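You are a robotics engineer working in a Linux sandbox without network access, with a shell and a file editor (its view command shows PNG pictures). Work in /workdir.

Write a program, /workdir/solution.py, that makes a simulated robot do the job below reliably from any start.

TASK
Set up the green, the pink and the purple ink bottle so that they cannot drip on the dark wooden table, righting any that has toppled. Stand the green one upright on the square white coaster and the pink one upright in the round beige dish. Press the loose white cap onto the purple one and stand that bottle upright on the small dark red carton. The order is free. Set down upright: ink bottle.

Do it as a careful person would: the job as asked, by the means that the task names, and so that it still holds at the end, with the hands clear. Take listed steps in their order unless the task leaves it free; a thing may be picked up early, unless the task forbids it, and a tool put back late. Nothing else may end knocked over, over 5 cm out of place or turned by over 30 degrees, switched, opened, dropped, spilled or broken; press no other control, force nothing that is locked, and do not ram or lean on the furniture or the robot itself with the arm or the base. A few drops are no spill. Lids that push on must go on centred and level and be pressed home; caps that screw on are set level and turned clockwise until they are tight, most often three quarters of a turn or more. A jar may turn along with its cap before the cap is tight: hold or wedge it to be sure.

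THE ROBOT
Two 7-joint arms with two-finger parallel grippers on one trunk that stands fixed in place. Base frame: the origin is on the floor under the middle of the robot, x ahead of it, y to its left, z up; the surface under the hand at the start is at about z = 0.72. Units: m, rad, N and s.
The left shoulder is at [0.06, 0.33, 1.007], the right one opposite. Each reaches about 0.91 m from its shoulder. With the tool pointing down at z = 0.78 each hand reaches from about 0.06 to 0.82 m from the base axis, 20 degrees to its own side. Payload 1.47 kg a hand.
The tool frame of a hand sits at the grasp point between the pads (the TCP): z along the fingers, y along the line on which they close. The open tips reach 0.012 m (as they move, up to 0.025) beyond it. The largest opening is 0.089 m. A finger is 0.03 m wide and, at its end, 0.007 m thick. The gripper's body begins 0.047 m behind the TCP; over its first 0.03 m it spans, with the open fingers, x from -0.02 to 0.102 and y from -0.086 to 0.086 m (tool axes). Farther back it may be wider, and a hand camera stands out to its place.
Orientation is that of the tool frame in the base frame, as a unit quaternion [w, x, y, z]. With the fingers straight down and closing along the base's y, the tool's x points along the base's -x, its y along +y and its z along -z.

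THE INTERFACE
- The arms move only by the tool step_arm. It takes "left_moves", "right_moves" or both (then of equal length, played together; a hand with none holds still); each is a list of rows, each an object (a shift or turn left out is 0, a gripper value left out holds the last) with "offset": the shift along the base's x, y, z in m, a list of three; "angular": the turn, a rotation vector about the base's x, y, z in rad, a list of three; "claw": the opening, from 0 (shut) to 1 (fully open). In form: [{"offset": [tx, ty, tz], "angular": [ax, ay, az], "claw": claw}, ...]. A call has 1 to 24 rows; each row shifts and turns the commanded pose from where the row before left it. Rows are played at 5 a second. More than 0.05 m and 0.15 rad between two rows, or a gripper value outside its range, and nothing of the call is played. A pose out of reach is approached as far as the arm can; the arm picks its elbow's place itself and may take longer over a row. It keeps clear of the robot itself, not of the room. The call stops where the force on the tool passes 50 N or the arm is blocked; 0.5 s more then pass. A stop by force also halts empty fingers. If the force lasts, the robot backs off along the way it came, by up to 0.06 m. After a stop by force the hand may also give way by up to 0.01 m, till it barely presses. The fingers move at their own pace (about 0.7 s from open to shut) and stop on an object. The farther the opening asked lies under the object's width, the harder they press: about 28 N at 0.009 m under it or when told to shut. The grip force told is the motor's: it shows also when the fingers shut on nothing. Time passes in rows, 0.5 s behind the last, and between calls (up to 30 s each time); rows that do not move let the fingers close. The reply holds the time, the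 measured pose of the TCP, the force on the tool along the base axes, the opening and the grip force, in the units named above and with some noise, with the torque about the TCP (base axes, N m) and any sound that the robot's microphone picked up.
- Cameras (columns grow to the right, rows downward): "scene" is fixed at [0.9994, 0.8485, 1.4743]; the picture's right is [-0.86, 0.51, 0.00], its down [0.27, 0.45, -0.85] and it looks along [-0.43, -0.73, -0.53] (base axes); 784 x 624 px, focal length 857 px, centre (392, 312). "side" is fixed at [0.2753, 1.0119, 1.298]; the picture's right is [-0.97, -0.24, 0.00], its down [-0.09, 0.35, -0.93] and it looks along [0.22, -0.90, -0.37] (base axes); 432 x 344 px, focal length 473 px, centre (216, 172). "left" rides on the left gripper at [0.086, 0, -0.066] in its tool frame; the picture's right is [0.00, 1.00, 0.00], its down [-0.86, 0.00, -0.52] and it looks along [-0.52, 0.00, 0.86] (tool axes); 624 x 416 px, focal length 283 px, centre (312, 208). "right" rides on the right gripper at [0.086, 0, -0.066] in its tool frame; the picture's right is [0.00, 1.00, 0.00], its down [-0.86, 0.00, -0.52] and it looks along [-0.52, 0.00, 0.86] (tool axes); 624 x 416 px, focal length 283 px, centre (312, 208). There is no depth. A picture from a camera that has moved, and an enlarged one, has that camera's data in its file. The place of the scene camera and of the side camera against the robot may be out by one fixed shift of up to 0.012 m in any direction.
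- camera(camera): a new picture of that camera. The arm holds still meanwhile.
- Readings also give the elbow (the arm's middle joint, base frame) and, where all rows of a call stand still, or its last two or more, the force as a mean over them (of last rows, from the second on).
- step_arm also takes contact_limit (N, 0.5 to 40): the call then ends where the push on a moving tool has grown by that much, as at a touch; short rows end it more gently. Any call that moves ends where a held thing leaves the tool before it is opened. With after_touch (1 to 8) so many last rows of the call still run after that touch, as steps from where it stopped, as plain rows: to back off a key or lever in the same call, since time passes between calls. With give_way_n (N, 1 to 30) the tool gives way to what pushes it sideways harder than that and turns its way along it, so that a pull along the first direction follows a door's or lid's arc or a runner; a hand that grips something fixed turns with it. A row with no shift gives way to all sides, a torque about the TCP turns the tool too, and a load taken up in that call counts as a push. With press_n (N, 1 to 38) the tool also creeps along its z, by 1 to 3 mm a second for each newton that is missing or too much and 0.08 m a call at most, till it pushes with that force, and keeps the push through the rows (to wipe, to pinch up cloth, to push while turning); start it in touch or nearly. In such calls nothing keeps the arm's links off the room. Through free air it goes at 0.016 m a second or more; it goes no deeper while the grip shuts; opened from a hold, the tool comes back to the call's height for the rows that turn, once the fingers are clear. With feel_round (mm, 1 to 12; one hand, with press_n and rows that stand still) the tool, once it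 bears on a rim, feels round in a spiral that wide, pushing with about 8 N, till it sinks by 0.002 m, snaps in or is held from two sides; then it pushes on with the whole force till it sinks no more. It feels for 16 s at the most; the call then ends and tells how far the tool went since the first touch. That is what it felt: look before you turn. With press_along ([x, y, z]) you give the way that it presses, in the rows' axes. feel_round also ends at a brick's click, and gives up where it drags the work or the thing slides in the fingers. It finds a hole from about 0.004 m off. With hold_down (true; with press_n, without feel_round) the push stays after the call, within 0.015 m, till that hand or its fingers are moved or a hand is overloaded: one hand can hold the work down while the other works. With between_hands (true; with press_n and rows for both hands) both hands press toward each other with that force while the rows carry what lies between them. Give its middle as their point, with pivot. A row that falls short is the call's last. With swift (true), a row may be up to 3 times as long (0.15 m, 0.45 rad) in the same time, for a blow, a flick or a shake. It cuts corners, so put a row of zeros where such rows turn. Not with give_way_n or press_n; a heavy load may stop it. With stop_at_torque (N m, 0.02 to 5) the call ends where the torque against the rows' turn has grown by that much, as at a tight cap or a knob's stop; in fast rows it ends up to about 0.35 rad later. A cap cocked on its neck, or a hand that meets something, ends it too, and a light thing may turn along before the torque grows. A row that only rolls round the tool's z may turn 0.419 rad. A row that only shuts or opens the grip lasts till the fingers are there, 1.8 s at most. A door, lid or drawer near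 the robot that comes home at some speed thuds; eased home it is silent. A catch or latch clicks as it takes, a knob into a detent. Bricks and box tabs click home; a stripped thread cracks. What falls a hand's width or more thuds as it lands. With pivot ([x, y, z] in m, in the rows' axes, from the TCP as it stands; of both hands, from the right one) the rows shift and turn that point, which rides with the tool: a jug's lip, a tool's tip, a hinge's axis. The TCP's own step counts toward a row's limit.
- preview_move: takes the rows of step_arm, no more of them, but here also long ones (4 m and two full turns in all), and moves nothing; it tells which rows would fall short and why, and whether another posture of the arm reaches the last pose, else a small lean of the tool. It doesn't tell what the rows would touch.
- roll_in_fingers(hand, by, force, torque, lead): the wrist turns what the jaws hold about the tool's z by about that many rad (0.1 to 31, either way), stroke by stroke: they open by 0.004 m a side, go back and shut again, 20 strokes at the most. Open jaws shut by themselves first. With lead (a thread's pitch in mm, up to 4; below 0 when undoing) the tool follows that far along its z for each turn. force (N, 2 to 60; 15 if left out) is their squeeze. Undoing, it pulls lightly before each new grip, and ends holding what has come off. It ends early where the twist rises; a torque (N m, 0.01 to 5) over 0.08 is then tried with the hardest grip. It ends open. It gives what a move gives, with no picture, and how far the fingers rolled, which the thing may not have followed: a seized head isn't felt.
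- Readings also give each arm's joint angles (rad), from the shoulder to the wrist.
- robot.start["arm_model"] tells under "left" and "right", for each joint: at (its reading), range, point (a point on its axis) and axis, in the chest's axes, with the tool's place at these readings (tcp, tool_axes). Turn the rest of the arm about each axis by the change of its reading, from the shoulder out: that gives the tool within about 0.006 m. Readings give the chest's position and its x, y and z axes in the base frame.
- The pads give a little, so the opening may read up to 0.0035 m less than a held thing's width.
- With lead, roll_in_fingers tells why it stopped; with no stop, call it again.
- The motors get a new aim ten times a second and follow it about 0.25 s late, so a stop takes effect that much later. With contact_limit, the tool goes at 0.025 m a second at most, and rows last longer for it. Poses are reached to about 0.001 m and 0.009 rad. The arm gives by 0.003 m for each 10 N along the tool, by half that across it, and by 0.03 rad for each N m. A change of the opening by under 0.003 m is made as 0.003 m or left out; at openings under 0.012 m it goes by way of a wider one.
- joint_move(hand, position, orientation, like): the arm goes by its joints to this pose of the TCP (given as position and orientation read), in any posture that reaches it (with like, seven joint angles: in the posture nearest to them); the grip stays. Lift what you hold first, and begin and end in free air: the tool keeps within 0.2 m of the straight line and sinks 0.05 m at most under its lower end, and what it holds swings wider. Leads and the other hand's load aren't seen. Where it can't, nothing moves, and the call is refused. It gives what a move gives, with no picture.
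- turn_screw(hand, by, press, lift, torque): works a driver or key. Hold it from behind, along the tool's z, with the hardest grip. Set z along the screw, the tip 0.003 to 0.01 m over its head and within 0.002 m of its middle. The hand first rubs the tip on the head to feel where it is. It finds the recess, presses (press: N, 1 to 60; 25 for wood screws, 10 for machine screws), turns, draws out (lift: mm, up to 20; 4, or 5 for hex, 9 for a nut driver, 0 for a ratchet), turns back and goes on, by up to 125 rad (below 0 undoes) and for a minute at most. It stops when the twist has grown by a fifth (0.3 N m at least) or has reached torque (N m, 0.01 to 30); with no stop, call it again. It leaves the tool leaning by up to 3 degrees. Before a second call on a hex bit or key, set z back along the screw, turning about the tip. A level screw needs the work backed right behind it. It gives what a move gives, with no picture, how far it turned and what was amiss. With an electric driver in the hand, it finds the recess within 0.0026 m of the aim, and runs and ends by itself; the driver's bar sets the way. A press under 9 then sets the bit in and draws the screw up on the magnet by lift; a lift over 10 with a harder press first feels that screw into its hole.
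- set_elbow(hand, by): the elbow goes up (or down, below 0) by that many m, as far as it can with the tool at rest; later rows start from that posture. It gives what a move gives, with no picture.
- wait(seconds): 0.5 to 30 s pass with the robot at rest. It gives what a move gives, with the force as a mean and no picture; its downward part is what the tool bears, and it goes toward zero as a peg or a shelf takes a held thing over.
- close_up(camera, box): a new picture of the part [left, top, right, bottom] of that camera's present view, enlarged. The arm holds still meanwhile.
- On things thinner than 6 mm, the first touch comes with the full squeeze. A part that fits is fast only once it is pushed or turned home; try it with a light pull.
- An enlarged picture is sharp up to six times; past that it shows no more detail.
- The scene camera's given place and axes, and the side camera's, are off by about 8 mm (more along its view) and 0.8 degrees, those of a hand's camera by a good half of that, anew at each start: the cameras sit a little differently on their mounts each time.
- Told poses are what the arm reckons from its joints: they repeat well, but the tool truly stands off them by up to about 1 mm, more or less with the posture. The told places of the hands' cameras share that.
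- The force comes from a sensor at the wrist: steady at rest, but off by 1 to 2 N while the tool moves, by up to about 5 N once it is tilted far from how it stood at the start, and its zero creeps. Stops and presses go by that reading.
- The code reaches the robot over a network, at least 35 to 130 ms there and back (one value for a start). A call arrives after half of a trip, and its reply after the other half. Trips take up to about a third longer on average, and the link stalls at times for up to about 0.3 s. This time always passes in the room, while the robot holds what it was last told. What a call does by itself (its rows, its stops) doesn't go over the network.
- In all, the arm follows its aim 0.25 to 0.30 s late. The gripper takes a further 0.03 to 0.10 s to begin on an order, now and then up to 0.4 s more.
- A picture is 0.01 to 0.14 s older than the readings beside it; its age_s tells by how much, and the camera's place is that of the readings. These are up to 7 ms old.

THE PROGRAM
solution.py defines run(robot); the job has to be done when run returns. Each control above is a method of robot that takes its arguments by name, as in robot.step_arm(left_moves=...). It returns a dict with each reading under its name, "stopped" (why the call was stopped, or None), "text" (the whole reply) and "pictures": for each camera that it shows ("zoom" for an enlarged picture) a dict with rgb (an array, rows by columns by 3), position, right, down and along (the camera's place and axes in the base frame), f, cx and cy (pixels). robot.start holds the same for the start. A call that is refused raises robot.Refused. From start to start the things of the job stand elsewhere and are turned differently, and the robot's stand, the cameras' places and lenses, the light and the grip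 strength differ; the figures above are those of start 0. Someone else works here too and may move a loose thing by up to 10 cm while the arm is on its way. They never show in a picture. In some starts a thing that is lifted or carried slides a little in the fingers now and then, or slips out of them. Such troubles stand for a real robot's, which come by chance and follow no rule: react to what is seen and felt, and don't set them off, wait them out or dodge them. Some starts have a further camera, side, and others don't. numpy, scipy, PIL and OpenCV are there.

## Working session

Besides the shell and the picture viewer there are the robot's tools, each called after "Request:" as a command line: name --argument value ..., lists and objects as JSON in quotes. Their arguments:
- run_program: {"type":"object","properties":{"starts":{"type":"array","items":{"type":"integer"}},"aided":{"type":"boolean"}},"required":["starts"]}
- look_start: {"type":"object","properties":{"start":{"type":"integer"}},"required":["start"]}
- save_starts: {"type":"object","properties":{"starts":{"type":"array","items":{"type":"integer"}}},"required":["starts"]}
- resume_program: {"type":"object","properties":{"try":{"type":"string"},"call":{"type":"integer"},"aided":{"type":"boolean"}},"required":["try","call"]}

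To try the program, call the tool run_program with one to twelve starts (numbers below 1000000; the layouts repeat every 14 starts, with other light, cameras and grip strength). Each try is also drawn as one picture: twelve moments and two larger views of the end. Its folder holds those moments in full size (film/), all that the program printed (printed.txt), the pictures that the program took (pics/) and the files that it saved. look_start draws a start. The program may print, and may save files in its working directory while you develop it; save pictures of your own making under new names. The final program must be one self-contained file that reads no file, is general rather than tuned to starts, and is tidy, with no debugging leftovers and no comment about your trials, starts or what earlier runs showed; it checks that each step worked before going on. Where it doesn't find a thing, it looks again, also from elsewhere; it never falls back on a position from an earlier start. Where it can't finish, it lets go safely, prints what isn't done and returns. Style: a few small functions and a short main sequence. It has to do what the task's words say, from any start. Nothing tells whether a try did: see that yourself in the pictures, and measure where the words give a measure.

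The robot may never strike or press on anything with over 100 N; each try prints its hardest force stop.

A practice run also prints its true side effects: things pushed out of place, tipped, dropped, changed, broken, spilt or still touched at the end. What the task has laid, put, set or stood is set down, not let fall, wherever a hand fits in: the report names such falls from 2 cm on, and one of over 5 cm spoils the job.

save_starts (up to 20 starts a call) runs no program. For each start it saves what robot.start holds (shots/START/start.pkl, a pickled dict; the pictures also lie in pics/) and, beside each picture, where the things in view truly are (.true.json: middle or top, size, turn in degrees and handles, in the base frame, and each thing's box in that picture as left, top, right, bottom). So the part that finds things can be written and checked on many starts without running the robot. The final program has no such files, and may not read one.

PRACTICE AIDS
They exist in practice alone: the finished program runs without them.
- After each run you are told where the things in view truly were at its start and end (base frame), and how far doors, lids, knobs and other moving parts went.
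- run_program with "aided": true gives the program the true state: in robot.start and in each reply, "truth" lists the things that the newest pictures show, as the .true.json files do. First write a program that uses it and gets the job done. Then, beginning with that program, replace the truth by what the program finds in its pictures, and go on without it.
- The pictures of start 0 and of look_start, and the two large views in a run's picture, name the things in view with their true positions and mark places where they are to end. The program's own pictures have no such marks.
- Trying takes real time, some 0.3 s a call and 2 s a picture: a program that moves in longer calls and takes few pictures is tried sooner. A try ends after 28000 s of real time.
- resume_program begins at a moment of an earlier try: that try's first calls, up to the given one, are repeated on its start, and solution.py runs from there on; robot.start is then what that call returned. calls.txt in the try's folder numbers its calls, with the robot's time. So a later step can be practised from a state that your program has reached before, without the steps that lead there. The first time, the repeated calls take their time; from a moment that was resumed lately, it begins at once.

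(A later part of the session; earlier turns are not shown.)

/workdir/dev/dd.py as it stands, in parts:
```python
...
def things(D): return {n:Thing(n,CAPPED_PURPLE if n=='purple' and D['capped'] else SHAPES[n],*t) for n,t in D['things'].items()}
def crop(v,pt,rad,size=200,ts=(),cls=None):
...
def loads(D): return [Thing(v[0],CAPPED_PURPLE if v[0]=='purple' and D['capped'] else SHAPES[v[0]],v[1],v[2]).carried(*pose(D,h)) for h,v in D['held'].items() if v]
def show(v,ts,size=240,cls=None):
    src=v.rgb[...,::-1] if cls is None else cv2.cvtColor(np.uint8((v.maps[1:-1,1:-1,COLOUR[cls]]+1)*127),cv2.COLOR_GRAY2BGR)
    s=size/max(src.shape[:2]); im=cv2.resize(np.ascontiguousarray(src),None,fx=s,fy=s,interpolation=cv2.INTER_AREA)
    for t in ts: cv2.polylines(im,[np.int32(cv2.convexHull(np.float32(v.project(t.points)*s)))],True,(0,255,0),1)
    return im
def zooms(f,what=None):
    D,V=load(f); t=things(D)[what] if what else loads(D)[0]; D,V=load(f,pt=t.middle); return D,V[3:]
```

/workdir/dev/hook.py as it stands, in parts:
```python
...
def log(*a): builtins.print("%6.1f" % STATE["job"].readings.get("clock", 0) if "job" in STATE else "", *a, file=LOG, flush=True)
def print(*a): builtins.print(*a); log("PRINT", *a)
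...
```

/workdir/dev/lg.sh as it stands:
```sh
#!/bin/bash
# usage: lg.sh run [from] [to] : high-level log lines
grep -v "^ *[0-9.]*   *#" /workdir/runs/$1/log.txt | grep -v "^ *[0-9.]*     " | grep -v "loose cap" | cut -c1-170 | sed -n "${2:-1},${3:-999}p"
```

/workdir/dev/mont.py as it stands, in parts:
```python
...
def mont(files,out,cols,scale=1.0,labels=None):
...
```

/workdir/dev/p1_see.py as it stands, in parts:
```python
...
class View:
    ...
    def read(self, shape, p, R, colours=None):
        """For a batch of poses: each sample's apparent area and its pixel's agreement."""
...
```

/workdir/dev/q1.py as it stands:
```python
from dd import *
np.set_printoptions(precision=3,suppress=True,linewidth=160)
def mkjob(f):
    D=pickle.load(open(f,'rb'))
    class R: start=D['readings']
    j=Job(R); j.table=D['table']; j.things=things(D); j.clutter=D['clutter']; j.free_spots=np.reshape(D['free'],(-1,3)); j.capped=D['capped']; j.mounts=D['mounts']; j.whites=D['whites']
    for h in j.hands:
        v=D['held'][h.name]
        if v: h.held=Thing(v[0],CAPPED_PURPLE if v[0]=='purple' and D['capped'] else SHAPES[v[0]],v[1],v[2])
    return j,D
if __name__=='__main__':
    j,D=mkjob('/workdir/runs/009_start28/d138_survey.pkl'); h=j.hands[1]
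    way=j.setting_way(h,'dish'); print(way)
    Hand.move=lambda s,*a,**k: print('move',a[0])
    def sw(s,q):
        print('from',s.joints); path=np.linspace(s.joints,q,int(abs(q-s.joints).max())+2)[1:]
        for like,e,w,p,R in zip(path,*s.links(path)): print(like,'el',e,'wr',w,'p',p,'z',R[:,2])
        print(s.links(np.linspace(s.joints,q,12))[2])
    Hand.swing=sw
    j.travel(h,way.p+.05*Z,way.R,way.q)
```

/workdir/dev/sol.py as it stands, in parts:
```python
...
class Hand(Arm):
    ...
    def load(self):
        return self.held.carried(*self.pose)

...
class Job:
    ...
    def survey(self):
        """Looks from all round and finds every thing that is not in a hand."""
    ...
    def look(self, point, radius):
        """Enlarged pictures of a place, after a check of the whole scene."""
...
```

View /workdir/runs/016_start203/film.png

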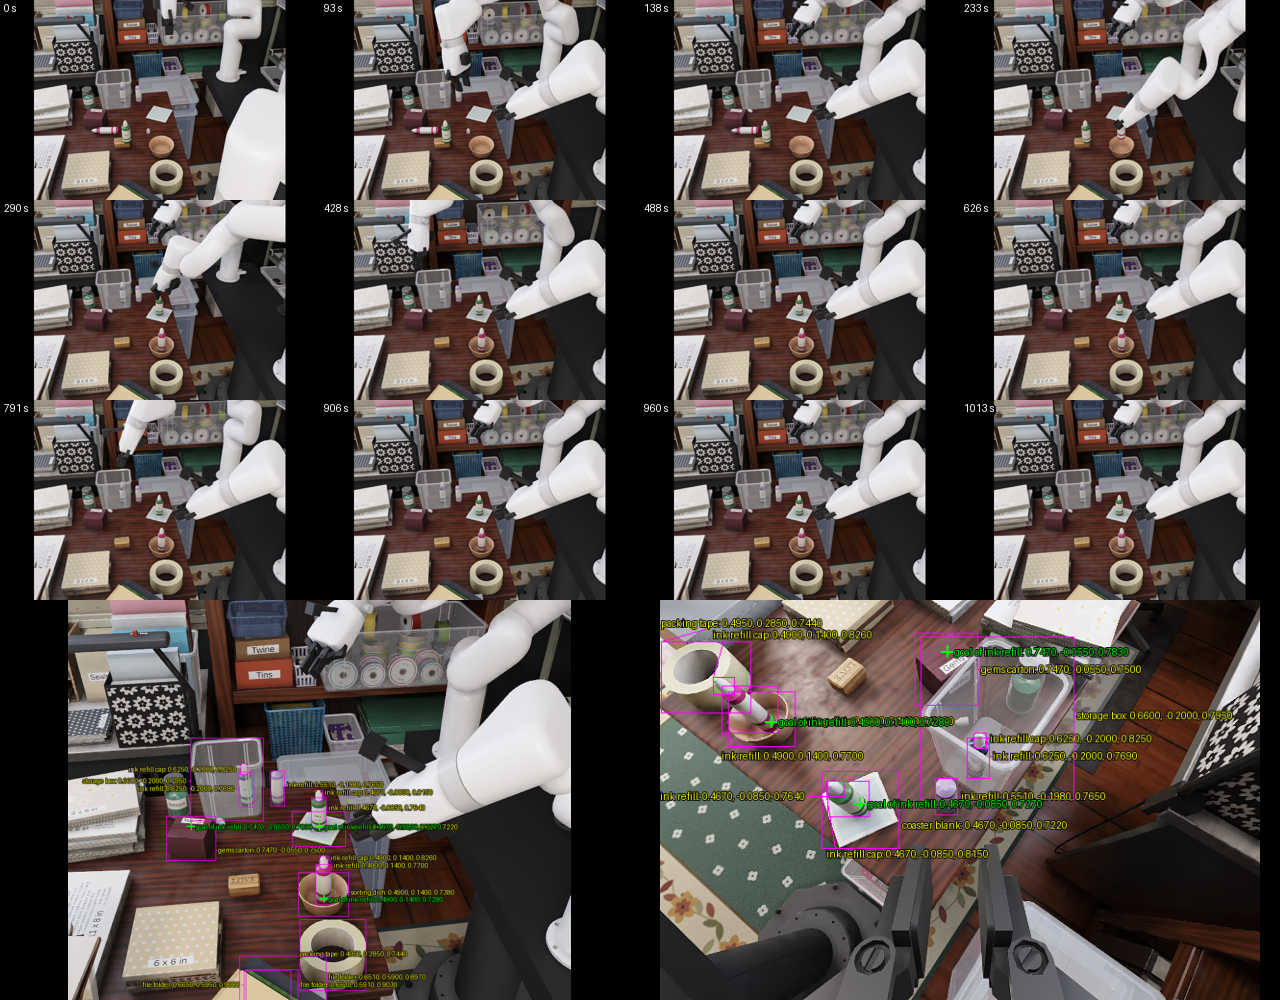

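```bash
cd /workdir/dev && ls ../runs/016_start203/*survey.pkl | head -4; python - <<'E'
from q1 import *
import glob
fs=sorted(glob.glob('../runs/016_start203/*survey.pkl'))
ims=[]
for f in fs[1:2]+fs[3:4]:
    D,V=load(f); t=things(D)['cap']
    ims+=[crop(v,t.middle,.06,200,[t]) for v in V]
mont(ims,'m0.png',9)
E
sed -n 40,64p ../runs/016_start203/log.txt | cut -c1-260
```

```text
../runs/016_start203/d044_survey.pkl
../runs/016_start203/d112_survey.pkl
../runs/016_start203/d285_survey.pkl
../runs/016_start203/d318_survey.pkl
  52.0     purple p[0.552, -0.1989, 0.721] a[0.0, 0.0, 1.0]  merit 0.78
  52.0     coaster p[0.468, -0.0856, 0.721] a[0.0, 0.0, 1.0]  merit 0.98
  52.0     dish p[0.4915, 0.1389, 0.721] a[0.0, 0.0, 1.0]  merit 0.93
  52.0     carton p[0.748, -0.0556, 0.721] a[0.0, 0.0, 1.0]  merit 0.66
  52.0     cap p[0.5316, 0.029, 0.721] a[0.0, 0.0, 1.0]  merit 0.95
  52.0 PLAN cap right cost 1.6 a-12 h19 hd-45/180 gap30/13
  52.0 taking cap right cost 1.6 a-12 h19 hd-45/180 gap30/13
  52.0   #45 joint r 0 [0.4683, -0.2284, 1.0157] F [-0.1, 1.0, 0.7] w 0.02 q [-0.5, -0.5, 0.4, 2.5, 1.1, 1.0, -1.1] dq 0.01 el [-0.02, -0.26, 1.28]  
  83.4   #46 joint r 0 [0.4881, -0.1682, 1.0016] F [-0.1, 1.1, 0.6] w 0.02 q [0.0, -0.2, 0.1, 2.3, 0.8, 0.9, -0.5] dq 0.00 el [0.04, -0.33, 1.3]  
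  84.8   #47 joint r 0 [0.5, -0.1408, 0.9899] F [-0.1, 1.1, 0.8] w 0.02 q [-0.5, -0.2, 0.7, 2.2, 0.8, 1.0, -0.2] dq 0.05 el [0.07, -0.3, 1.3]  
  86.3   #48 joint r 0 [0.5069, -0.1069, 0.9884] F [0.0, 0.9, 0.9] w 0.02 q [-1.0, -0.1, 1.3, 2.1, 0.7, 1.0, 0.0] dq 0.11 el [0.1, -0.3, 1.3]  
  87.7   #49 joint r 0 [0.5167, -0.0762, 1.0118] F [-0.1, 0.9, 0.8] w 0.02 q [-0.4, 0.1, 0.7, 1.9, 0.5, 1.1, 0.4] dq 0.03 el [0.13, -0.32, 1.3]  
  89.3   #50 joint r 0 [0.5264, -0.0456, 0.9749] F [-0.1, 0.9, 0.9] w 0.02 q [0.2, 0.2, 0.2, 1.8, 0.4, 1.1, 0.7] dq 0.02 el [0.17, -0.3, 1.28]  
  90.7   #51 joint r 0 [0.5459, 0.016, 0.9612] F [-0.2, 0.5, 0.1] w 0.02 q [0.4, 0.5, 0.1, 1.4, 0.1, 1.3, 1.3] dq 0.01 el [0.22, -0.25, 1.24]  
  92.1   #52 step_ r 1 [0.5456, 0.0156, 0.9607] F [0.0, 0.5, 0.1] w 0.0368 q [0.4, 0.5, 0.1, 1.4, 0.1, 1.3, 1.3]  el [0.22, -0.25, 1.24]  
  93.1   #56 step_ r 5 [0.5442, 0.0144, 0.8185] F [-0.1, 0.5, 0.2] w 0.0368 q [0.4, 0.6, 0.1, 1.6, 0.2, 1.0, 1.3]  el [0.25, -0.23, 1.22]  
  99.7 refit cap p[0.531, 0.0292, 0.721] a[0.0, 0.0, 1.0] 
  99.7   #63 step_ r 1 [0.5439, 0.0184, 0.8054] F [-0.1, 0.5, 0.2] w 0.0368 q [0.4, 0.6, 0.1, 1.6, 0.2, 0.9, 1.2]  el [0.25, -0.23, 1.21]  
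 101.1   #64 step_ r 2 [0.5334, 0.0255, 0.7502] F [-0.1, 0.6, 0.2] w 0.0368 q [0.5, 0.7, 0.1, 1.7, 0.2, 0.8, 1.2]  el [0.26, -0.22, 1.19]  
 103.9   #65 step_ r 2 [0.5339, 0.0257, 0.7506] F [-0.2, 0.4, 0.3] w 0.0368 q [0.5, 0.7, 0.1, 1.7, 0.2, 0.8, 1.2]  el [0.27, -0.22, 1.19]  
 104.9   #69 step_ r 1 [0.534, 0.0258, 0.7508] F [-0.1, 0.4, 0.2] w 0.0148 q [0.5, 0.7, 0.1, 1.7, 0.2, 0.8, 1.2]  el [0.26, -0.22, 1.19]  
 106.4 SET_DOWN
 106.4   #70 step_ r 6 [0.5337, 0.0246, 0.9449] F [0.0, 0.5, -0.3] w 0.0056 q [0.5, 0.5, 0.1, 1.5, 0.2, 1.2, 1.3]  el [0.22, -0.24, 1.25] thud stopped in row 6 (right hand): the held thing left the tool; the comma
 108.8 PRINT Looking again: the cap left the fingers
 108.8 BACK_OFF
```

View /workdir/dev/m0.png

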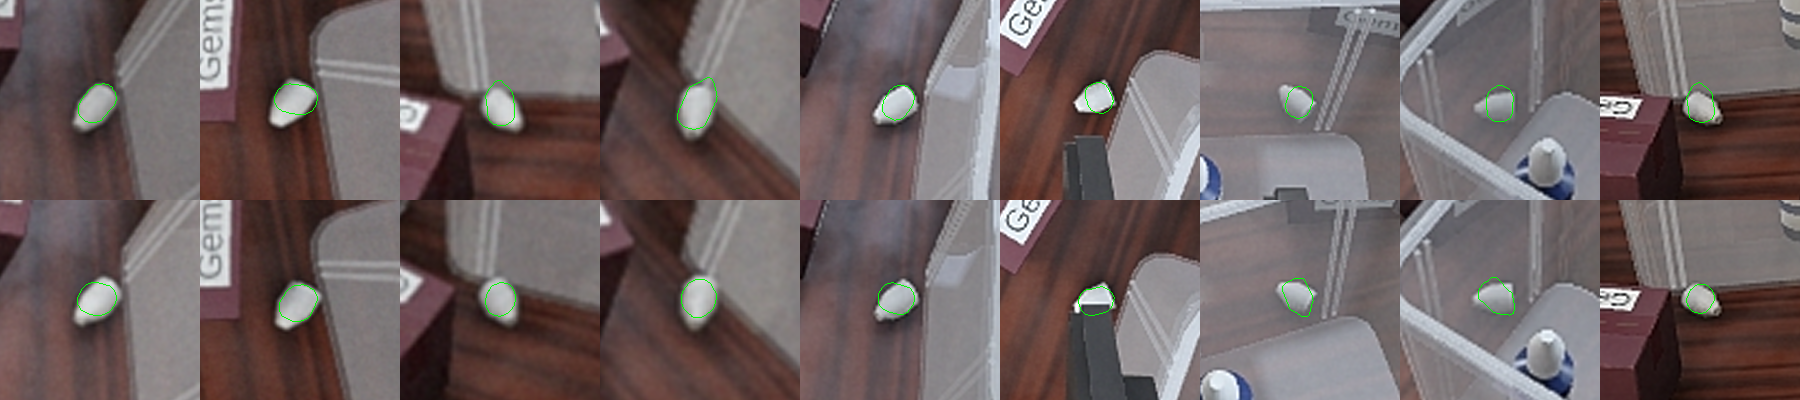

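```bash
cd /workdir/dev && for s in 207 204; do echo "== $s"; grep -n "PRINT Looking" -B4 ../runs/016_start$s/log.txt | cut -c1-200 | sed 's/ el \[[^]]*\]//' ; grep -E "taking|PRINT" ../runs/016_start$s/log.txt | cut -c1-120; done
```

```text
== 207
104- 160.9   #140 step_ r 2 [0.5812, 0.0139, 0.7546] F [-0.9, -0.3, -0.4] w 0.0456 q [0.2, 0.7, 0.4, 1.8, -0.6, 0.6, -1.7]   
105- 161.9   #144 step_ r 1 [0.5812, 0.014, 0.7547] F [-0.9, -0.3, 0.0] w 0.0276 q [0.2, 0.7, 0.4, 1.8, -0.6, 0.6, -1.7]   
106- 163.3 HAND_OVER
107- 163.3   #145 step_ r 5 [0.5815, 0.014, 0.902] F [-0.8, -0.2, 0.0] w 0.0176 q [0.1, 0.5, 0.6, 1.7, -0.4, 0.8, -1.9]  thud stopped in row 5 (right hand): the held thing left 
108: 165.5 PRINT Looking again: the pink left the fingers
--
158- 242.6   #205 step_ l 1 [0.5476, 0.0322, 0.7517] F [-0.5, 0.0, 0.2] w 0.028 q [0.4, 0.6, 0.2, 2.0, -0.3, 0.4, 0.5]   
159- 243.8 HAND_OVER
160- 243.8   #206 step_ l 4 [0.5467, 0.0328, 0.8698] F [-0.4, -0.1, -0.6] w 0.028 q [0.3, 0.3, 0.3, 2.0, -0.2, 0.7, 0.4]   
161- 245.6   #207 joint l 0 [0.5387, 0.0311, 0.8892] F [-0.6, 0.0, 0.1] w 0.0176 q [-0.2, 0.3, 0.7, 2.1, -0.6, 0.5, 0.5] dq 0.01 thud, thud stopped (left hand): the held thing le
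162: 247.2 PRINT Looking again: the pink left the fingers
--
209- 317.2   #261 step_ l 2 [0.5536, 0.0656, 0.7538] F [-0.1, -0.1, -0.1] w 0.0468 q [0.1, 0.6, 0.3, 2.2, -0.8, 0.1, 0.7]   
210- 319.9   #265 step_ l 1 [0.5536, 0.0656, 0.7537] F [0.0, 0.1, -0.1] w 0.028 q [0.1, 0.6, 0.3, 2.2, -0.9, 0.1, 0.7]   
211- 321.3 HAND_OVER
212- 321.3   #266 step_ l 3 [0.5541, 0.0657, 0.8549] F [-0.4, 0.3, 0.3] w 0.0176 q [-0.3, 0.3, 0.7, 2.2, -0.5, 0.3, 0.4]   stopped in row 3 (left hand): the held thing left the to
213: 323.1 PRINT Looking again: the pink left the fingers
--
263- 397.1   #326 step_ l 1 [0.5558, 0.0694, 0.7532] F [-0.3, 0.1, 0.4] w 0.028 q [0.0, 0.6, 0.3, 2.2, -0.8, 0.1, 0.6]   
264- 398.5 HAND_OVER
265- 398.5   #327 step_ l 3 [0.5565, 0.0697, 0.8548] F [-0.3, -0.1, -0.2] w 0.028 q [-0.3, 0.4, 0.7, 2.2, -0.5, 0.3, 0.3]   
266- 400.3   #328 joint l 0 [0.546, 0.059, 0.8841] F [-0.2, 0.1, 0.7] w 0.0176 q [-0.4, 0.3, 0.7, 2.4, -0.8, -0.1, 0.2] dq 0.10 thud, thud stopped (left hand): the held thing lef
267: 401.7 PRINT Looking again: the pink left the fingers
  44.5 taking cap right cost 0.7 a0 h19 hd0/15 gap16/30
 142.2 taking pink right cost 3.0 a-100 h20 hd156/-104 gap14/30
 165.5 PRINT Looking again: the pink left the fingers
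 208.0 taking pink left cost 2.5 a100 h20 hd-12/-90 gap20/30
 247.2 PRINT Looking again: the pink left the fingers
 289.3 taking pink left cost 3.1 a112 h12 hd-27/-90 gap15/30
 323.1 PRINT Looking again: the pink left the fingers
 367.1 taking pink left cost 3.1 a112 h12 hd-28/-96 gap14/30
 401.7 PRINT Looking again: the pink left the fingers
 448.7 taking pink left cost 2.4 a100 h28 hd-36/-96 gap14/30
 485.1 taking pink right cost 1.2 a-35 h75 hd0/-165 gap14/22
 526.6 taking green left cost 0.6 a20 h65 hd-60/-75 gap16/30
 567.7 taking purple left cost 0.7 a35 h75 hd-29/0 gap30/29
 649.0 PRINT All three bottles stand in their places and the purple one is capped.
== 204
192- 303.5   #254 step_ r 2 [0.6394, 0.0113, 0.7518] F [-0.1, -0.4, 0.1] w 0.0359 q [0.4, 1.0, 0.2, 1.1, -0.0, 1.0, 0.6]   
193- 304.4   #258 step_ r 1 [0.6396, 0.0114, 0.7507] F [-0.2, -0.1, 0.2] w 0.0276 q [0.4, 1.0, 0.2, 1.1, -0.0, 1.0, 0.6]   
194- 305.7 HAND_OVER
195- 305.7   #259 step_ r 3 [0.6384, 0.0113, 0.84] F [0.0, -0.4, -0.2] w 0.0181 q [0.4, 0.9, 0.2, 1.1, 0.0, 1.2, 0.6]  thud stopped in row 3 (right hand): the held thing left the
196: 307.3 PRINT Looking again: the pink left the fingers
--
253- 396.1   #325 joint l 0 [0.5252, 0.025, 0.9251] F [-0.2, -0.6, -1.6] w 0.0276 q [-0.9, 0.5, 1.4, 2.3, -0.2, 0.2, -1.0] dq 0.01  
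254- 397.4 gain 0.039 [0.5, -0.6, -1.9] deg 1
255- 397.4 load pink p[0.5295, 0.0394, 0.8998] a[-0.0, -0.9, 0.43]  
256- 397.4 taking pink right cost 1.4 a-50 h75 hd31/-165 gap13/30
257: 397.4 PRINT Looking again: the right hand cannot reach that far
--
271- 407.9   #341 joint l 0 [0.5258, 0.0257, 0.9244] F [0.1, -0.7, -1.6] w 0.0276 q [-0.8, 0.4, 1.4, 2.3, 0.1, 0.2, -1.3] dq 0.06  
272- 409.9 gain 0.054 [0.4, -1.2, -1.2] deg 1
273- 409.9 load pink p[0.5303, 0.0403, 0.8992] a[-0.0, -0.9, 0.43]  
274- 409.9 taking pink right cost 1.4 a-50 h75 hd31/-150 gap13/30
275: 409.9 PRINT Looking again: the right hand cannot reach that far
--
289- 420.4   #357 joint l 0 [0.5259, 0.0256, 0.9247] F [0.0, -0.5, -1.8] w 0.0276 q [-0.8, 0.4, 1.4, 2.3, 0.3, 0.2, -1.4] dq 0.06  
290- 422.1 gain 0.055 [0.4, -0.9, -1.4] deg 0
291- 422.1 load pink p[0.5304, 0.0402, 0.8995] a[-0.0, -0.9, 0.43]  
292- 422.1 taking pink right cost 1.4 a-50 h75 hd32/-150 gap13/30
293: 422.1 PRINT Looking again: the right hand cannot reach that far
--
385- 558.0   #481 step_ r 2 [0.4332, -0.1668, 0.8017] F [0.0, 0.3, 0.9] w 0.0488 q [-0.1, 0.0, 0.6, 2.6, 0.8, 0.3, -1.4]   
386- 559.0   #485 step_ r 1 [0.4332, -0.1667, 0.8018] F [-0.3, 0.4, 1.1] w 0.0272 q [-0.1, 0.0, 0.6, 2.6, 0.8, 0.3, -1.4]   
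387- 560.5 SET_DOWN
388- 560.5   #486 step_ r 5 [0.4333, -0.1681, 0.9128] F [-0.2, 0.5, 0.7] w 0.0181 q [-0.2, -0.3, 0.5, 2.6, 0.6, 0.7, -1.2]   stopped in row 4 (right hand): the held thing left th
389: 562.4 PRINT Looking again: the purple left the fingers
  45.3 taking cap right cost 0.4 a0 h19 hd0/29 gap26/30
 138.8 taking green left cost 0.6 a-35 h65 hd135/104 gap27/28
 265.9 taking pink right cost 3.5 a85 h28 hd-4/75 gap5/30
 307.3 PRINT Looking again: the pink left the fingers
 357.6 taking pink left cost 2.9 a100 h28 hd-4/-90 gap8/30
 397.4 taking pink right cost 1.4 a-50 h75 hd31/-165 gap13/30
 397.4 PRINT Looking again: the right hand cannot reach that far
 409.9 taking pink right cost 1.4 a-50 h75 hd31/-150 gap13/30
 409.9 PRINT Looking again: the right hand cannot reach that far
 422.1 taking pink right cost 1.4 a-50 h75 hd32/-150 gap13/30
 422.1 PRINT Looking again: the right hand cannot reach that far
 487.3 taking pink right cost 1.0 a-65 h75 hd48/-90 gap22/30
 544.5 taking purple right cost 0.6 a20 h75 hd59/59 gap30/30
 562.4 PRINT Looking again: the purple left the fingers
 607.1 taking purple right cost 0.6 a-35 h75 hd149/149 gap30/29
 704.8 PRINT All three bottles stand in their places and the purple one is capped.
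```

```bash
cd /workdir/runs; sed -n 140,147p 016_start207/calls.txt | cut -c1-400; ls 016_start207 | head -30; for d in 013_* 014_* 015_* 016_*; do echo -n "$d: "; grep -E "taking|left the fingers|slid" $d/log.txt | grep -v "#" | sed -E 's/^ *[0-9.]+ taking ([a-z]{3})[a-z]* (.)[a-z]* cost [0-9.]+ (a-?[0-9]+) (h[0-9]+).*/\1-\2-\3\4/; s/.*PRINT Looking again: the .* left the fingers/DROP/; s/.*PRINT.*slid.*/SLID/' | tr '\n' ' '; echo; done
```

```text
140 161.9 s step_arm
141 161.9 s camera
142 162.0 s camera
143 162.1 s camera
144 163.3 s step_arm
145 165.5 s step_arm
146 166.7 s step_arm
147 167.8 s step_arm
calls.txt
d040_survey.pkl
d055_look.pkl
d073_look.pkl
d089_look.pkl
d107_look.pkl
d137_look.pkl
d184_survey.pkl
d198_look.pkl
d246_survey.pkl
d259_look.pkl
d307_survey.pkl
d320_look.pkl
d370_survey.pkl
d383_look.pkl
d398_look.pkl
d408_look.pkl
d431_look.pkl
d444_look.pkl
d463_look.pkl
d481_look.pkl
d488_look.pkl
d503_look.pkl
d520_look.pkl
d539_look.pkl
d554_look.pkl
d594_survey.pkl
film
film.png
log.txt
013_start28: cap-r-a0h19 pin-r-a88h64 gre-l-a35h65 pur-l-a35h75 
013_start37: cap-l-a0h19 pin-l-a100h28 DROP pin-l-a88h75 gre-l-a20h65 DROP gre-l-a112h28 gre-r-a-50h65 pur-l-a20h75 
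014_start29: cap-r-a0h19 pin-r-a70h36 gre-l-a20h65 pur-r-a-50h75 
014_start31: cap-r-a0h19 gre-l-a20h65 DROP gre-l-a-100h28 gre-r-a20h65 pin-r-a100h4 pin-l-a20h75 pur-r-a-35h75 
014_start36: cap-r-a0h19 gre-l-a-20h65 pin-r-a85h28 pin-l-a-5h75 pin-l-a-5h75 pur-r-a20h75 
015_start100: cap-r-a0h19 pin-l-a100h28 pin-r-a-65h75 pin-l-a-20h75 gre-l-a20h65 pur-r-a-65h75 
015_start101: cap-r-a-12h19 gre-l-a35h65 pin-r-a100h4 pin-l-a20h75 pur-r-a-20h75 
015_start102: cap-l-a0h19 pin-l-a100h28 pin-r-a-50h75 gre-l-a-20h65 pur-l-a50h75 
015_start103: cap-r-a0h19 pin-r-a88h64 gre-r-a-35h65 pur-l-a35h75 
015_start104: cap-r-a0h19 pin-r-a88h75 gre-l-a35h65 pur-r-a20h75 
015_start105: cap-r-a-12h19 pin-r-a100h28 pin-l-a-35h75 gre-l-a20h65 DROP gre-l-a88h54 DROP pur-r-a-50h75 gre-l-a88h65 
015_start106: gre-l-a-35h65 pur-r-a-20h75 cap-l-a0h19 pin-r-a85h28 pin-l-a-5h75 pur-l-a20h75 
015_start107: cap-l-a0h19 pin-l-a88h64 gre-l-a20h65 pur-l-a20h75 
015_start109: cap-r-a0h19 pin-r-a-100h20 pin-l-a20h75 gre-l-a20h65 pur-l-a35h75 
015_start110: cap-r-a0h19 pin-l-a85h28 pin-r-a50h75 gre-l-a35h65 pur-r-a20h75 
015_start111: cap-r-a0h19 pin-l-a88h64 DROP pin-r-a-65h75 gre-l-a20h65 pur-l-a20h75 
015_start113: cap-r-a0h19 pin-l-a70h36 gre-l-a20h65 pur-r-a-65h75 
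016_start200: cap-l-a0h19 pin-l-a100h28 DROP pin-l-a85h36 pin-r-a-65h75 gre-l-a35h65 gre-l-a-100h28 gre-r-a5h65 pur-l-a50h75 
016_start201: cap-r-a0h19 pin-r-a88h64 gre-r-a-35h65 pur-l-a35h75 
016_start202: cap-r-a0h19 pin-r-a88h75 gre-r-a20h65 pur-r-a20h75 
016_start203: cap-r-a-12h19 DROP pin-r-a100h28 pin-l-a-35h75 gre-l-a20h65 
016_start204: cap-r-a0h19 gre-l-a-35h65 pin-r-a85h28 DROP pin-l-a100h28 pin-r-a-50h75 pin-r-a-50h75 pin-r-a-50h75 pin-r-a-65h75 pur-r-a20h75 DROP pur-r-a-35h75 
016_start205: cap-l-a0h19 pin-r-a88h64 gre-l-a20h65 pur-l-a20h75 
016_start207: cap-r-a0h19 pin-r-a-100h20 DROP pin-l-a100h20 DROP pin-l-a112h12 DROP pin-l-a112h12 DROP pin-l-a100h28 pin-r-a-35h75 gre-l-a20h65 pur-l-a35h75 
016_start208: cap-r-a0h19 pin-l-a100h36 pin-r-a-50h75 pin-r-a-50h75 gre-l-a35h65 pur-r-a20h75 
016_start209: cap-r-a0h19 pin-l-a88h64 gre-l-a20h65 pur-l-a20h75 
016_start210: cap-r-a0h19 pin-r-a88h64 gre-r-a20h65 pur-l-a35h75 
016_start211: cap-r-a0h19 pin-r-a70h36 gre-l-a20h65 pur-r-a-65h75 
016_start213: cap-r-a0h19 cap-r-a0h19 gre-r-a20h65 pin-r-a100h4 pin-l-a20h75 pur-r-a20h75 
```

```bash
cd /workdir/dev && python - <<'E'
import glob,pickle
for d in sorted(glob.glob('../runs/01[3456]_*')):
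    o=[]
    for f in sorted(glob.glob(d+'/*look.pkl')):
        D=pickle.load(open(f,'rb'))
        for h,v in D['held'].items():
            if v: o.append('%s%s %.0f/%.1f'%(h[0],v[0][:2],D['readings'][h+'_grip_force'],D['readings'][h+'_gripper_width']*1e3))
    print(d[8:],open(d+'/log.txt').read().count('left the fingers'),' '.join(dict.fromkeys(o)))
E
./lg.sh 016_start200 | cut -c1-130 | sed -n 14,90p
```

```text
013_start28 0 rca 26/15.6 rpi 24/28.0 lgr 24/30.8 lpu 24/28.0
013_start37 2 lca 22/14.8 lpi 22/27.5 lgr 23/32.0 lgr 24/32.0 rgr 24/31.1 lpu 23/27.2
014_start29 0 rca 22/14.8 rpi 24/26.8 lgr 23/30.8 rpu 23/26.8
014_start31 1 rca 24/15.6 lgr 26/32.0 rgr 22/31.2 rpi 23/27.7 lpi 25/28.1 rpu 24/27.3
014_start36 0 rca 24/14.7 lgr 25/32.0 rpi 23/27.2 rpi 22/27.2 lpi 23/27.2 lpi 22/27.2 rpu 23/27.2
015_start100 0 rca 25/16.0 lpi 24/27.5 lpi 25/27.5 rpi 22/27.5 rpi 23/27.2 lgr 26/32.0 rpu 23/27.5
015_start101 0 rca 24/15.6 lgr 23/30.8 rpi 26/28.0 lpi 24/28.0 rpu 24/28.0
015_start102 0 lca 23/14.7 lpi 25/28.1 rpi 25/27.6 rpi 24/27.6 lgr 23/30.8 lpu 23/27.6
015_start103 0 rca 26/15.7 rpi 23/27.2 rgr 22/30.8 lpu 24/28.1
015_start104 0 rca 24/14.8 rpi 23/27.2 lgr 25/32.0 rpu 24/27.6
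015_start105 2 rca 23/14.9 rpi 25/27.2 rpi 24/27.2 lpi 24/27.6 rpu 22/27.6 lgr 23/31.2
015_start106 0 lgr 25/32.0 rpu 25/27.2 lca 25/15.9 rpi 22/27.6 lpi 23/27.2 lpu 28/27.2
015_start107 0 lca 24/14.8 lpi 23/27.5 lgr 24/32.0 lpu 25/28.1
015_start109 0 rca 24/14.8 rpi 23/27.6 lpi 24/27.6 lgr 24/30.8 lpu 23/27.2
015_start110 0 rca 25/15.7 lpi 27/25.9 rpi 24/27.5 lgr 25/32.0 rpu 24/28.1
015_start111 1 rca 23/15.2 rpi 25/27.6 lgr 26/31.5 lpu 24/27.1
015_start113 0 rca 24/14.7 lpi 23/26.9 lgr 23/30.8 rpu 23/26.9
016_start200 1 lca 22/14.8 lpi 23/27.2 rpi 28/27.2 lgr 24/31.6 lgr 23/31.6 rgr 25/31.6 lpu 27/27.6
016_start201 0 rca 26/16.1 rpi 24/28.0 rgr 23/30.8 lpu 25/28.0
016_start202 0 rca 23/14.8 rpi 24/27.6 rgr 25/32.1 rpu 24/27.6
016_start203 1 rpi 24/27.2 rpi 23/27.2 lpi 25/27.6 lgr 24/32.0
016_start204 2 rca 22/14.8 lgr 25/31.9 lpi 25/27.6 lpi 24/27.6 rpi 25/27.6 rpu 23/26.8
016_start205 0 lca 24/14.9 rpi 24/27.6 lgr 24/32.0 lpu 26/28.1
016_start207 4 rca 23/14.8 lpi 24/27.2 rpi 24/26.8 lgr 27/30.8 lpu 23/27.2
016_start208 0 rca 25/15.7 lpi 24/27.2 rpi 23/27.7 lgr 27/30.8 rpu 23/28.0
016_start209 0 rca 25/16.0 lpi 24/27.5 lgr 27/30.8 lpu 23/26.8
016_start210 0 rca 27/15.6 rpi 26/27.9 rgr 23/30.9 lpu 25/27.9
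016_start211 0 rca 24/14.7 rpi 23/26.9 lgr 23/30.9 rpu 28/26.9
016_start213 0 rca 26/15.7 rgr 24/30.8 rpi 25/28.1 lpi 25/28.1 rpu 23/27.2
 180.7 HAND_OVER
 182.4 PRINT Looking again: the pink left the fingers
 182.4 BACK_OFF
 230.3 SURVEY table 0.7205 undone ['pink', 'green', 'purple']
 230.3 PLAN pink left cost 3.1 a85 h36 hd-11/-83 gap10/30
 230.3 taking pink left cost 3.1 a85 h36 hd-11/-83 gap10/30
 258.4 refit pink p[0.653, 0.094, 0.7363] a[0.98, -0.2, -0.0] 
 268.4 HAND_OVER
 274.6 gain 0.152 [1.9, -1.5, -2.8] deg 1
 274.6 load pink p[0.5317, 0.039, 0.8974] a[-0.01, -0.89, 0.45]  CHANGED [0.4, 0.0, 2.8]
 274.6 taking pink right cost 3.6 a-65 h75 hd-127/-135 gap3/18
 286.5 gain 0.014 [0.5, -0.2, -0.9] deg 1
 286.5 load pink p[0.5318, 0.0386, 0.8974] a[-0.01, -0.89, 0.45]  
 301.6 SET_DOWN
 311.4 refit dish p[0.48, 0.1871, 0.7205] a[0.0, 0.0, 1.0] 
 311.4 gain 0.014 [-0.1, -0.4, 0.3] deg 1
 311.4 load pink p[0.4797, 0.1862, 0.7749] a[-0.0, -0.0, 1.0]  
 322.6 refit pink p[0.4806, 0.1873, 0.7255] a[0.0, 0.0, 1.0] 
 331.8 PLAN green left cost 0.7 a35 h65 hd-45/-45 gap20/20
 331.8 taking green left cost 0.7 a35 h65 hd-45/-45 gap20/20
 343.1 refit green p[0.6209, 0.1462, 0.7503] a[0.0, 0.0, 1.0] 
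 351.3 SET_DOWN
 360.3 refit coaster p[0.6593, -0.0169, 0.7205] a[0.0, 0.0, 1.0] 
 360.3 gain 0.104 [19.5, -19.5, -21.8] deg 25
 360.3 load green p[0.678, -0.035, 0.7279] a[-0.3, 0.3, 0.9]  CHANGED [-10.6, 0.0, 25.2]
 363.4 refit coaster p[0.6587, -0.0162, 0.7205] a[0.0, 0.0, 1.0] 
 363.4 gain 0.024 [-10.2, 10.1, 10.7] deg 14
 363.4 load green p[0.6596, -0.0162, 0.7491] a[-0.0, -0.0, 1.0]  
 369.9 PRINT Looking again: the green found no footing
 369.9 BACK_OFF
 378.8 SURVEY table 0.7205 undone ['green', 'purple']
 378.8 SET_DOWN
 390.8 refit coaster p[0.6594, -0.0167, 0.7205] a[0.0, 0.0, 1.0] 
 390.8 gain 0.126 [0.5, 1.8, -13.6] deg 11
 390.8 load green p[0.6598, -0.0138, 0.7353] a[-0.05, -0.19, 0.98]  CHANGED [-10.2, 0.0, 13.0]
 393.2 refit coaster p[0.6594, -0.0169, 0.7205] a[0.0, 0.0, 1.0] 
 393.2 gain 0.111 [0.6, 2.3, -10.4] deg 9
 393.2 load green p[0.6601, -0.0157, 0.7399] a[-0.04, -0.15, 0.99]  CHANGED [-5.3, 0.0, 11.1]
 395.7 refit coaster p[0.6596, -0.0171, 0.7205] a[0.0, 0.0, 1.0] 
 395.7 gain 0.026 [-2.2, -8.2, -3.5] deg 4
 395.7 load green p[0.6598, -0.0167, 0.7492] a[-0.01, -0.0, 1.0]  
 403.4 PRINT Looking again: the green found no footing
 403.4 BACK_OFF
 412.6 SURVEY table 0.7205 undone ['green', 'purple']
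 412.6 SET_DOWN
 417.4 refit coaster p[0.6593, -0.0175, 0.7205] a[0.0, 0.0, 1.0] 
 417.4 gain 0.141 [0.2, -50.9, 8.3] deg 35
 417.4 load green p[0.6609, -0.0675, 0.7587] a[-0.01, 0.57, 0.82]  CHANGED [-21.2, 0.0, 4.9]
 420.6 PRINT Looking again: the left hand fell short
 420.6 BACK_OFF
 422.3 PRINT While backing off: the left hand fell short
 429.7 SURVEY table 0.7205 undone ['green', 'purple']
 429.7 PUT_ASIDE
 497.9 SURVEY table 0.7205 undone ['green', 'purple']
 497.9 PLAN green left cost 2.3 a-100 h28 hd98/90 gap13/30
 497.9 taking green left cost 2.3 a-100 h28 hd98/90 gap13/30
 531.2 refit green p[0.5959, 0.2582, 0.7371] a[0.16, -0.99, 0.01] 
 538.5 HAND_OVER
 541.7 gain 0.157 [0.6, -1.3, -1.7] deg 1
 541.7 load green p[0.5307, 0.0388, 0.8996] a[0.0, -0.91, 0.42]  CHANGED [0.1, 0.0, 2.8]
 541.7 taking green right cost 1.9 a5 h65 hd0/89 gap6/22
 549.4 gain 0.069 [-0.9, 4.1, 1.6] deg 1
 549.4 load green p[0.5301, 0.0429, 0.9004] a[0.01, -0.91, 0.41]  CHANGED [2.6, 0.0, -2.9]
 569.7 SET_DOWN
 574.4 vacated? dish False [[0.22, 0.4], [0.0, 0.0], [0.05, 0.36]]
 581.3 vacated? dish False [[0.23, 0.32], [0.0, 0.0], [0.05, 0.33]]
 581.3 refit coaster p[0.659, -0.0164, 0.7205] a[0.0, 0.0, 1.0] 
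 581.3 gain 0.044 [0.0, 1.4, 0.7] deg 0
 581.3 load green p[0.6586, -0.0151, 0.7495] a[0.0, -0.0, 1.0]  
 586.7 vacated? dish False [[0.24, 0.36], [0.0, 0.0], [0.05, 0.34]]
 589.5 vacated? dish False [[0.23, 0.37], [0.0, 0.0], [0.05, 0.34]]
 589.5 refit green p[0.659, -0.0152, 0.7245] a[0.0, 0.0, 1.0] 
 597.2 PLAN purple left cost 1.0 a50 h75 hd-15/29 gap30/18
 597.2 taking purple left cost 1.0 a50 h75 hd-15/29 gap30/18
 617.0 refit purple p[0.4379, -0.1267, 0.7205] a[0.0, 0.0, 1.0] 
 627.5 SET_DOWN
 638.4 PRINT Looking again: the carton does not look as expected
```

```bash
cd /workdir/dev && ls ../runs/016_start200/*.pkl | sed 's/.*\///' | tr '\n' ' '; grep -n -E "^ *(35[0-9]|36[0-9]|37[0-2])\." ../runs/016_start200/log.txt | cut -c1-200 | sed 's/ el \[[^]]*\]//'; python - <<'E'
from q1 import *
import glob
ims=[]
for f in sorted(glob.glob('../runs/016_start200/*look.pkl')):
    D=pickle.load(open(f,'rb'))
    if 355<D['readings']['clock']<420:
        D,V=zooms(f); print(f[-13:],D['readings']['clock'],[v.camera for v in V])
        r=[show(v,loads(D),250) for v in V]; ims+=(r+[r[0]*0]*3)[:3]
mont(ims,'m0.png',6)
E
```

```text
d041_survey.pkl d054_look.pkl d068_look.pkl d083_look.pkl d102_look.pkl d136_look.pkl d182_survey.pkl d197_look.pkl d216_look.pkl d230_look.pkl d255_look.pkl d270_look.pkl d288_look.pkl d308_look.pkl d315_look.pkl d327_survey.pkl d342_look.pkl d349_look.pkl d356_look.pkl d369_survey.pkl d381_look.pkl d392_survey.pkl d441_survey.pkl d459_look.pkl d473_look.pkl d482_look.pkl d511_look.pkl d524_look.pkl d544_look.pkl d566_look.pkl d576_survey.pkl d586_look.pkl d600_look.pkl d641_survey.pkl 218: 351.3 SET_DOWN
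219: 351.3   #296 step_ l 3 [0.6177, 0.1492, 0.9004] F [-0.6, 0.6, -0.7] w 0.032 q [-0.6, 0.4, 0.9, 2.2, 0.2, 0.2, -0.8]   
220: 353.1   #297 joint l 0 [0.6373, 0.0679, 0.9004] F [-0.6, 0.4, -0.3] w 0.0316 q [-0.2, 0.4, 0.6, 2.0, 0.2, 0.2, -0.6] dq 0.02  
221: 354.5   #298 joint l 0 [0.6567, -0.0133, 0.9005] F [-0.8, 0.7, -0.5] w 0.0316 q [0.3, 0.5, 0.3, 1.8, 0.2, 0.2, -0.5] dq 0.01  
222: 355.9   #302 step_ l 3 [0.6558, -0.0129, 0.8206] F [-0.7, 0.4, -0.5] w 0.0316 q [0.2, 0.7, 0.3, 1.8, 0.2, 0.1, -0.5]   
223: 360.3 refit coaster p[0.6593, -0.0169, 0.7205] a[0.0, 0.0, 1.0] 
224: 360.3 gain 0.104 [19.5, -19.5, -21.8] deg 25
225: 360.3 load green p[0.678, -0.035, 0.7279] a[-0.3, 0.3, 0.9]  CHANGED [-10.6, 0.0, 25.2]
226: 360.3   #309 step_ l 5 [0.6675, -0.0246, 0.8463] F [-0.7, 0.3, -0.5] w 0.0316 q [0.5, 0.8, 0.0, 1.2, 0.0, 0.9, -0.3]   
227: 363.4 refit coaster p[0.6587, -0.0162, 0.7205] a[0.0, 0.0, 1.0] 
228: 363.4 gain 0.024 [-10.2, 10.1, 10.7] deg 14
229: 363.4 load green p[0.6596, -0.0162, 0.7491] a[-0.0, -0.0, 1.0]  
230: 363.4   #316 step_ l 1 [0.6668, -0.0245, 0.8295] F [-0.5, 0.5, -0.3] w 0.0316 q [0.5, 0.8, 0.0, 1.2, 0.0, 0.9, -0.3]   
231: 366.1   #317 step_ l 16 [0.6668, -0.0245, 0.811] F [-0.7, 0.4, -0.4] w 0.0316 q [0.5, 0.9, 0.0, 1.3, 0.0, 0.9, -0.3]   
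232: 369.9 PRINT Looking again: the green found no footing
233: 369.9 BACK_OFF
234: 369.9   #318 step_ l 2 [0.6667, -0.0246, 0.8511] F [-0.8, 0.7, -0.9] w 0.0316 q [0.5, 0.8, 0.0, 1.2, 0.0, 0.9, -0.3]   
235: 371.0   #320 step_ r 1 [0.45, -0.2896, 1.0306] F [0.1, -0.3, 1.5] w 0.0196 q [-0.5, -0.8, 0.3, 2.7, 1.2, 0.8, -1.5]   
236: 372.2   #321 joint r 0 [0.5293, -0.2937, 1.0157] F [0.0, -0.4, 1.8] w 0.0196 q [-0.3, -0.2, 0.0, 2.3, 1.0, 1.0, -1.8] dq 0.01  
d308_look.pkl 360.3 ['left', 'right', 'scene']
d315_look.pkl 363.4 ['left', 'right', 'scene']
d342_look.pkl 390.8 ['left', 'right', 'scene']
d349_look.pkl 393.2 ['left', 'right', 'scene']
d356_look.pkl 395.7 ['left', 'right', 'scene']
d381_look.pkl 417.4 ['left', 'right', 'scene']
```

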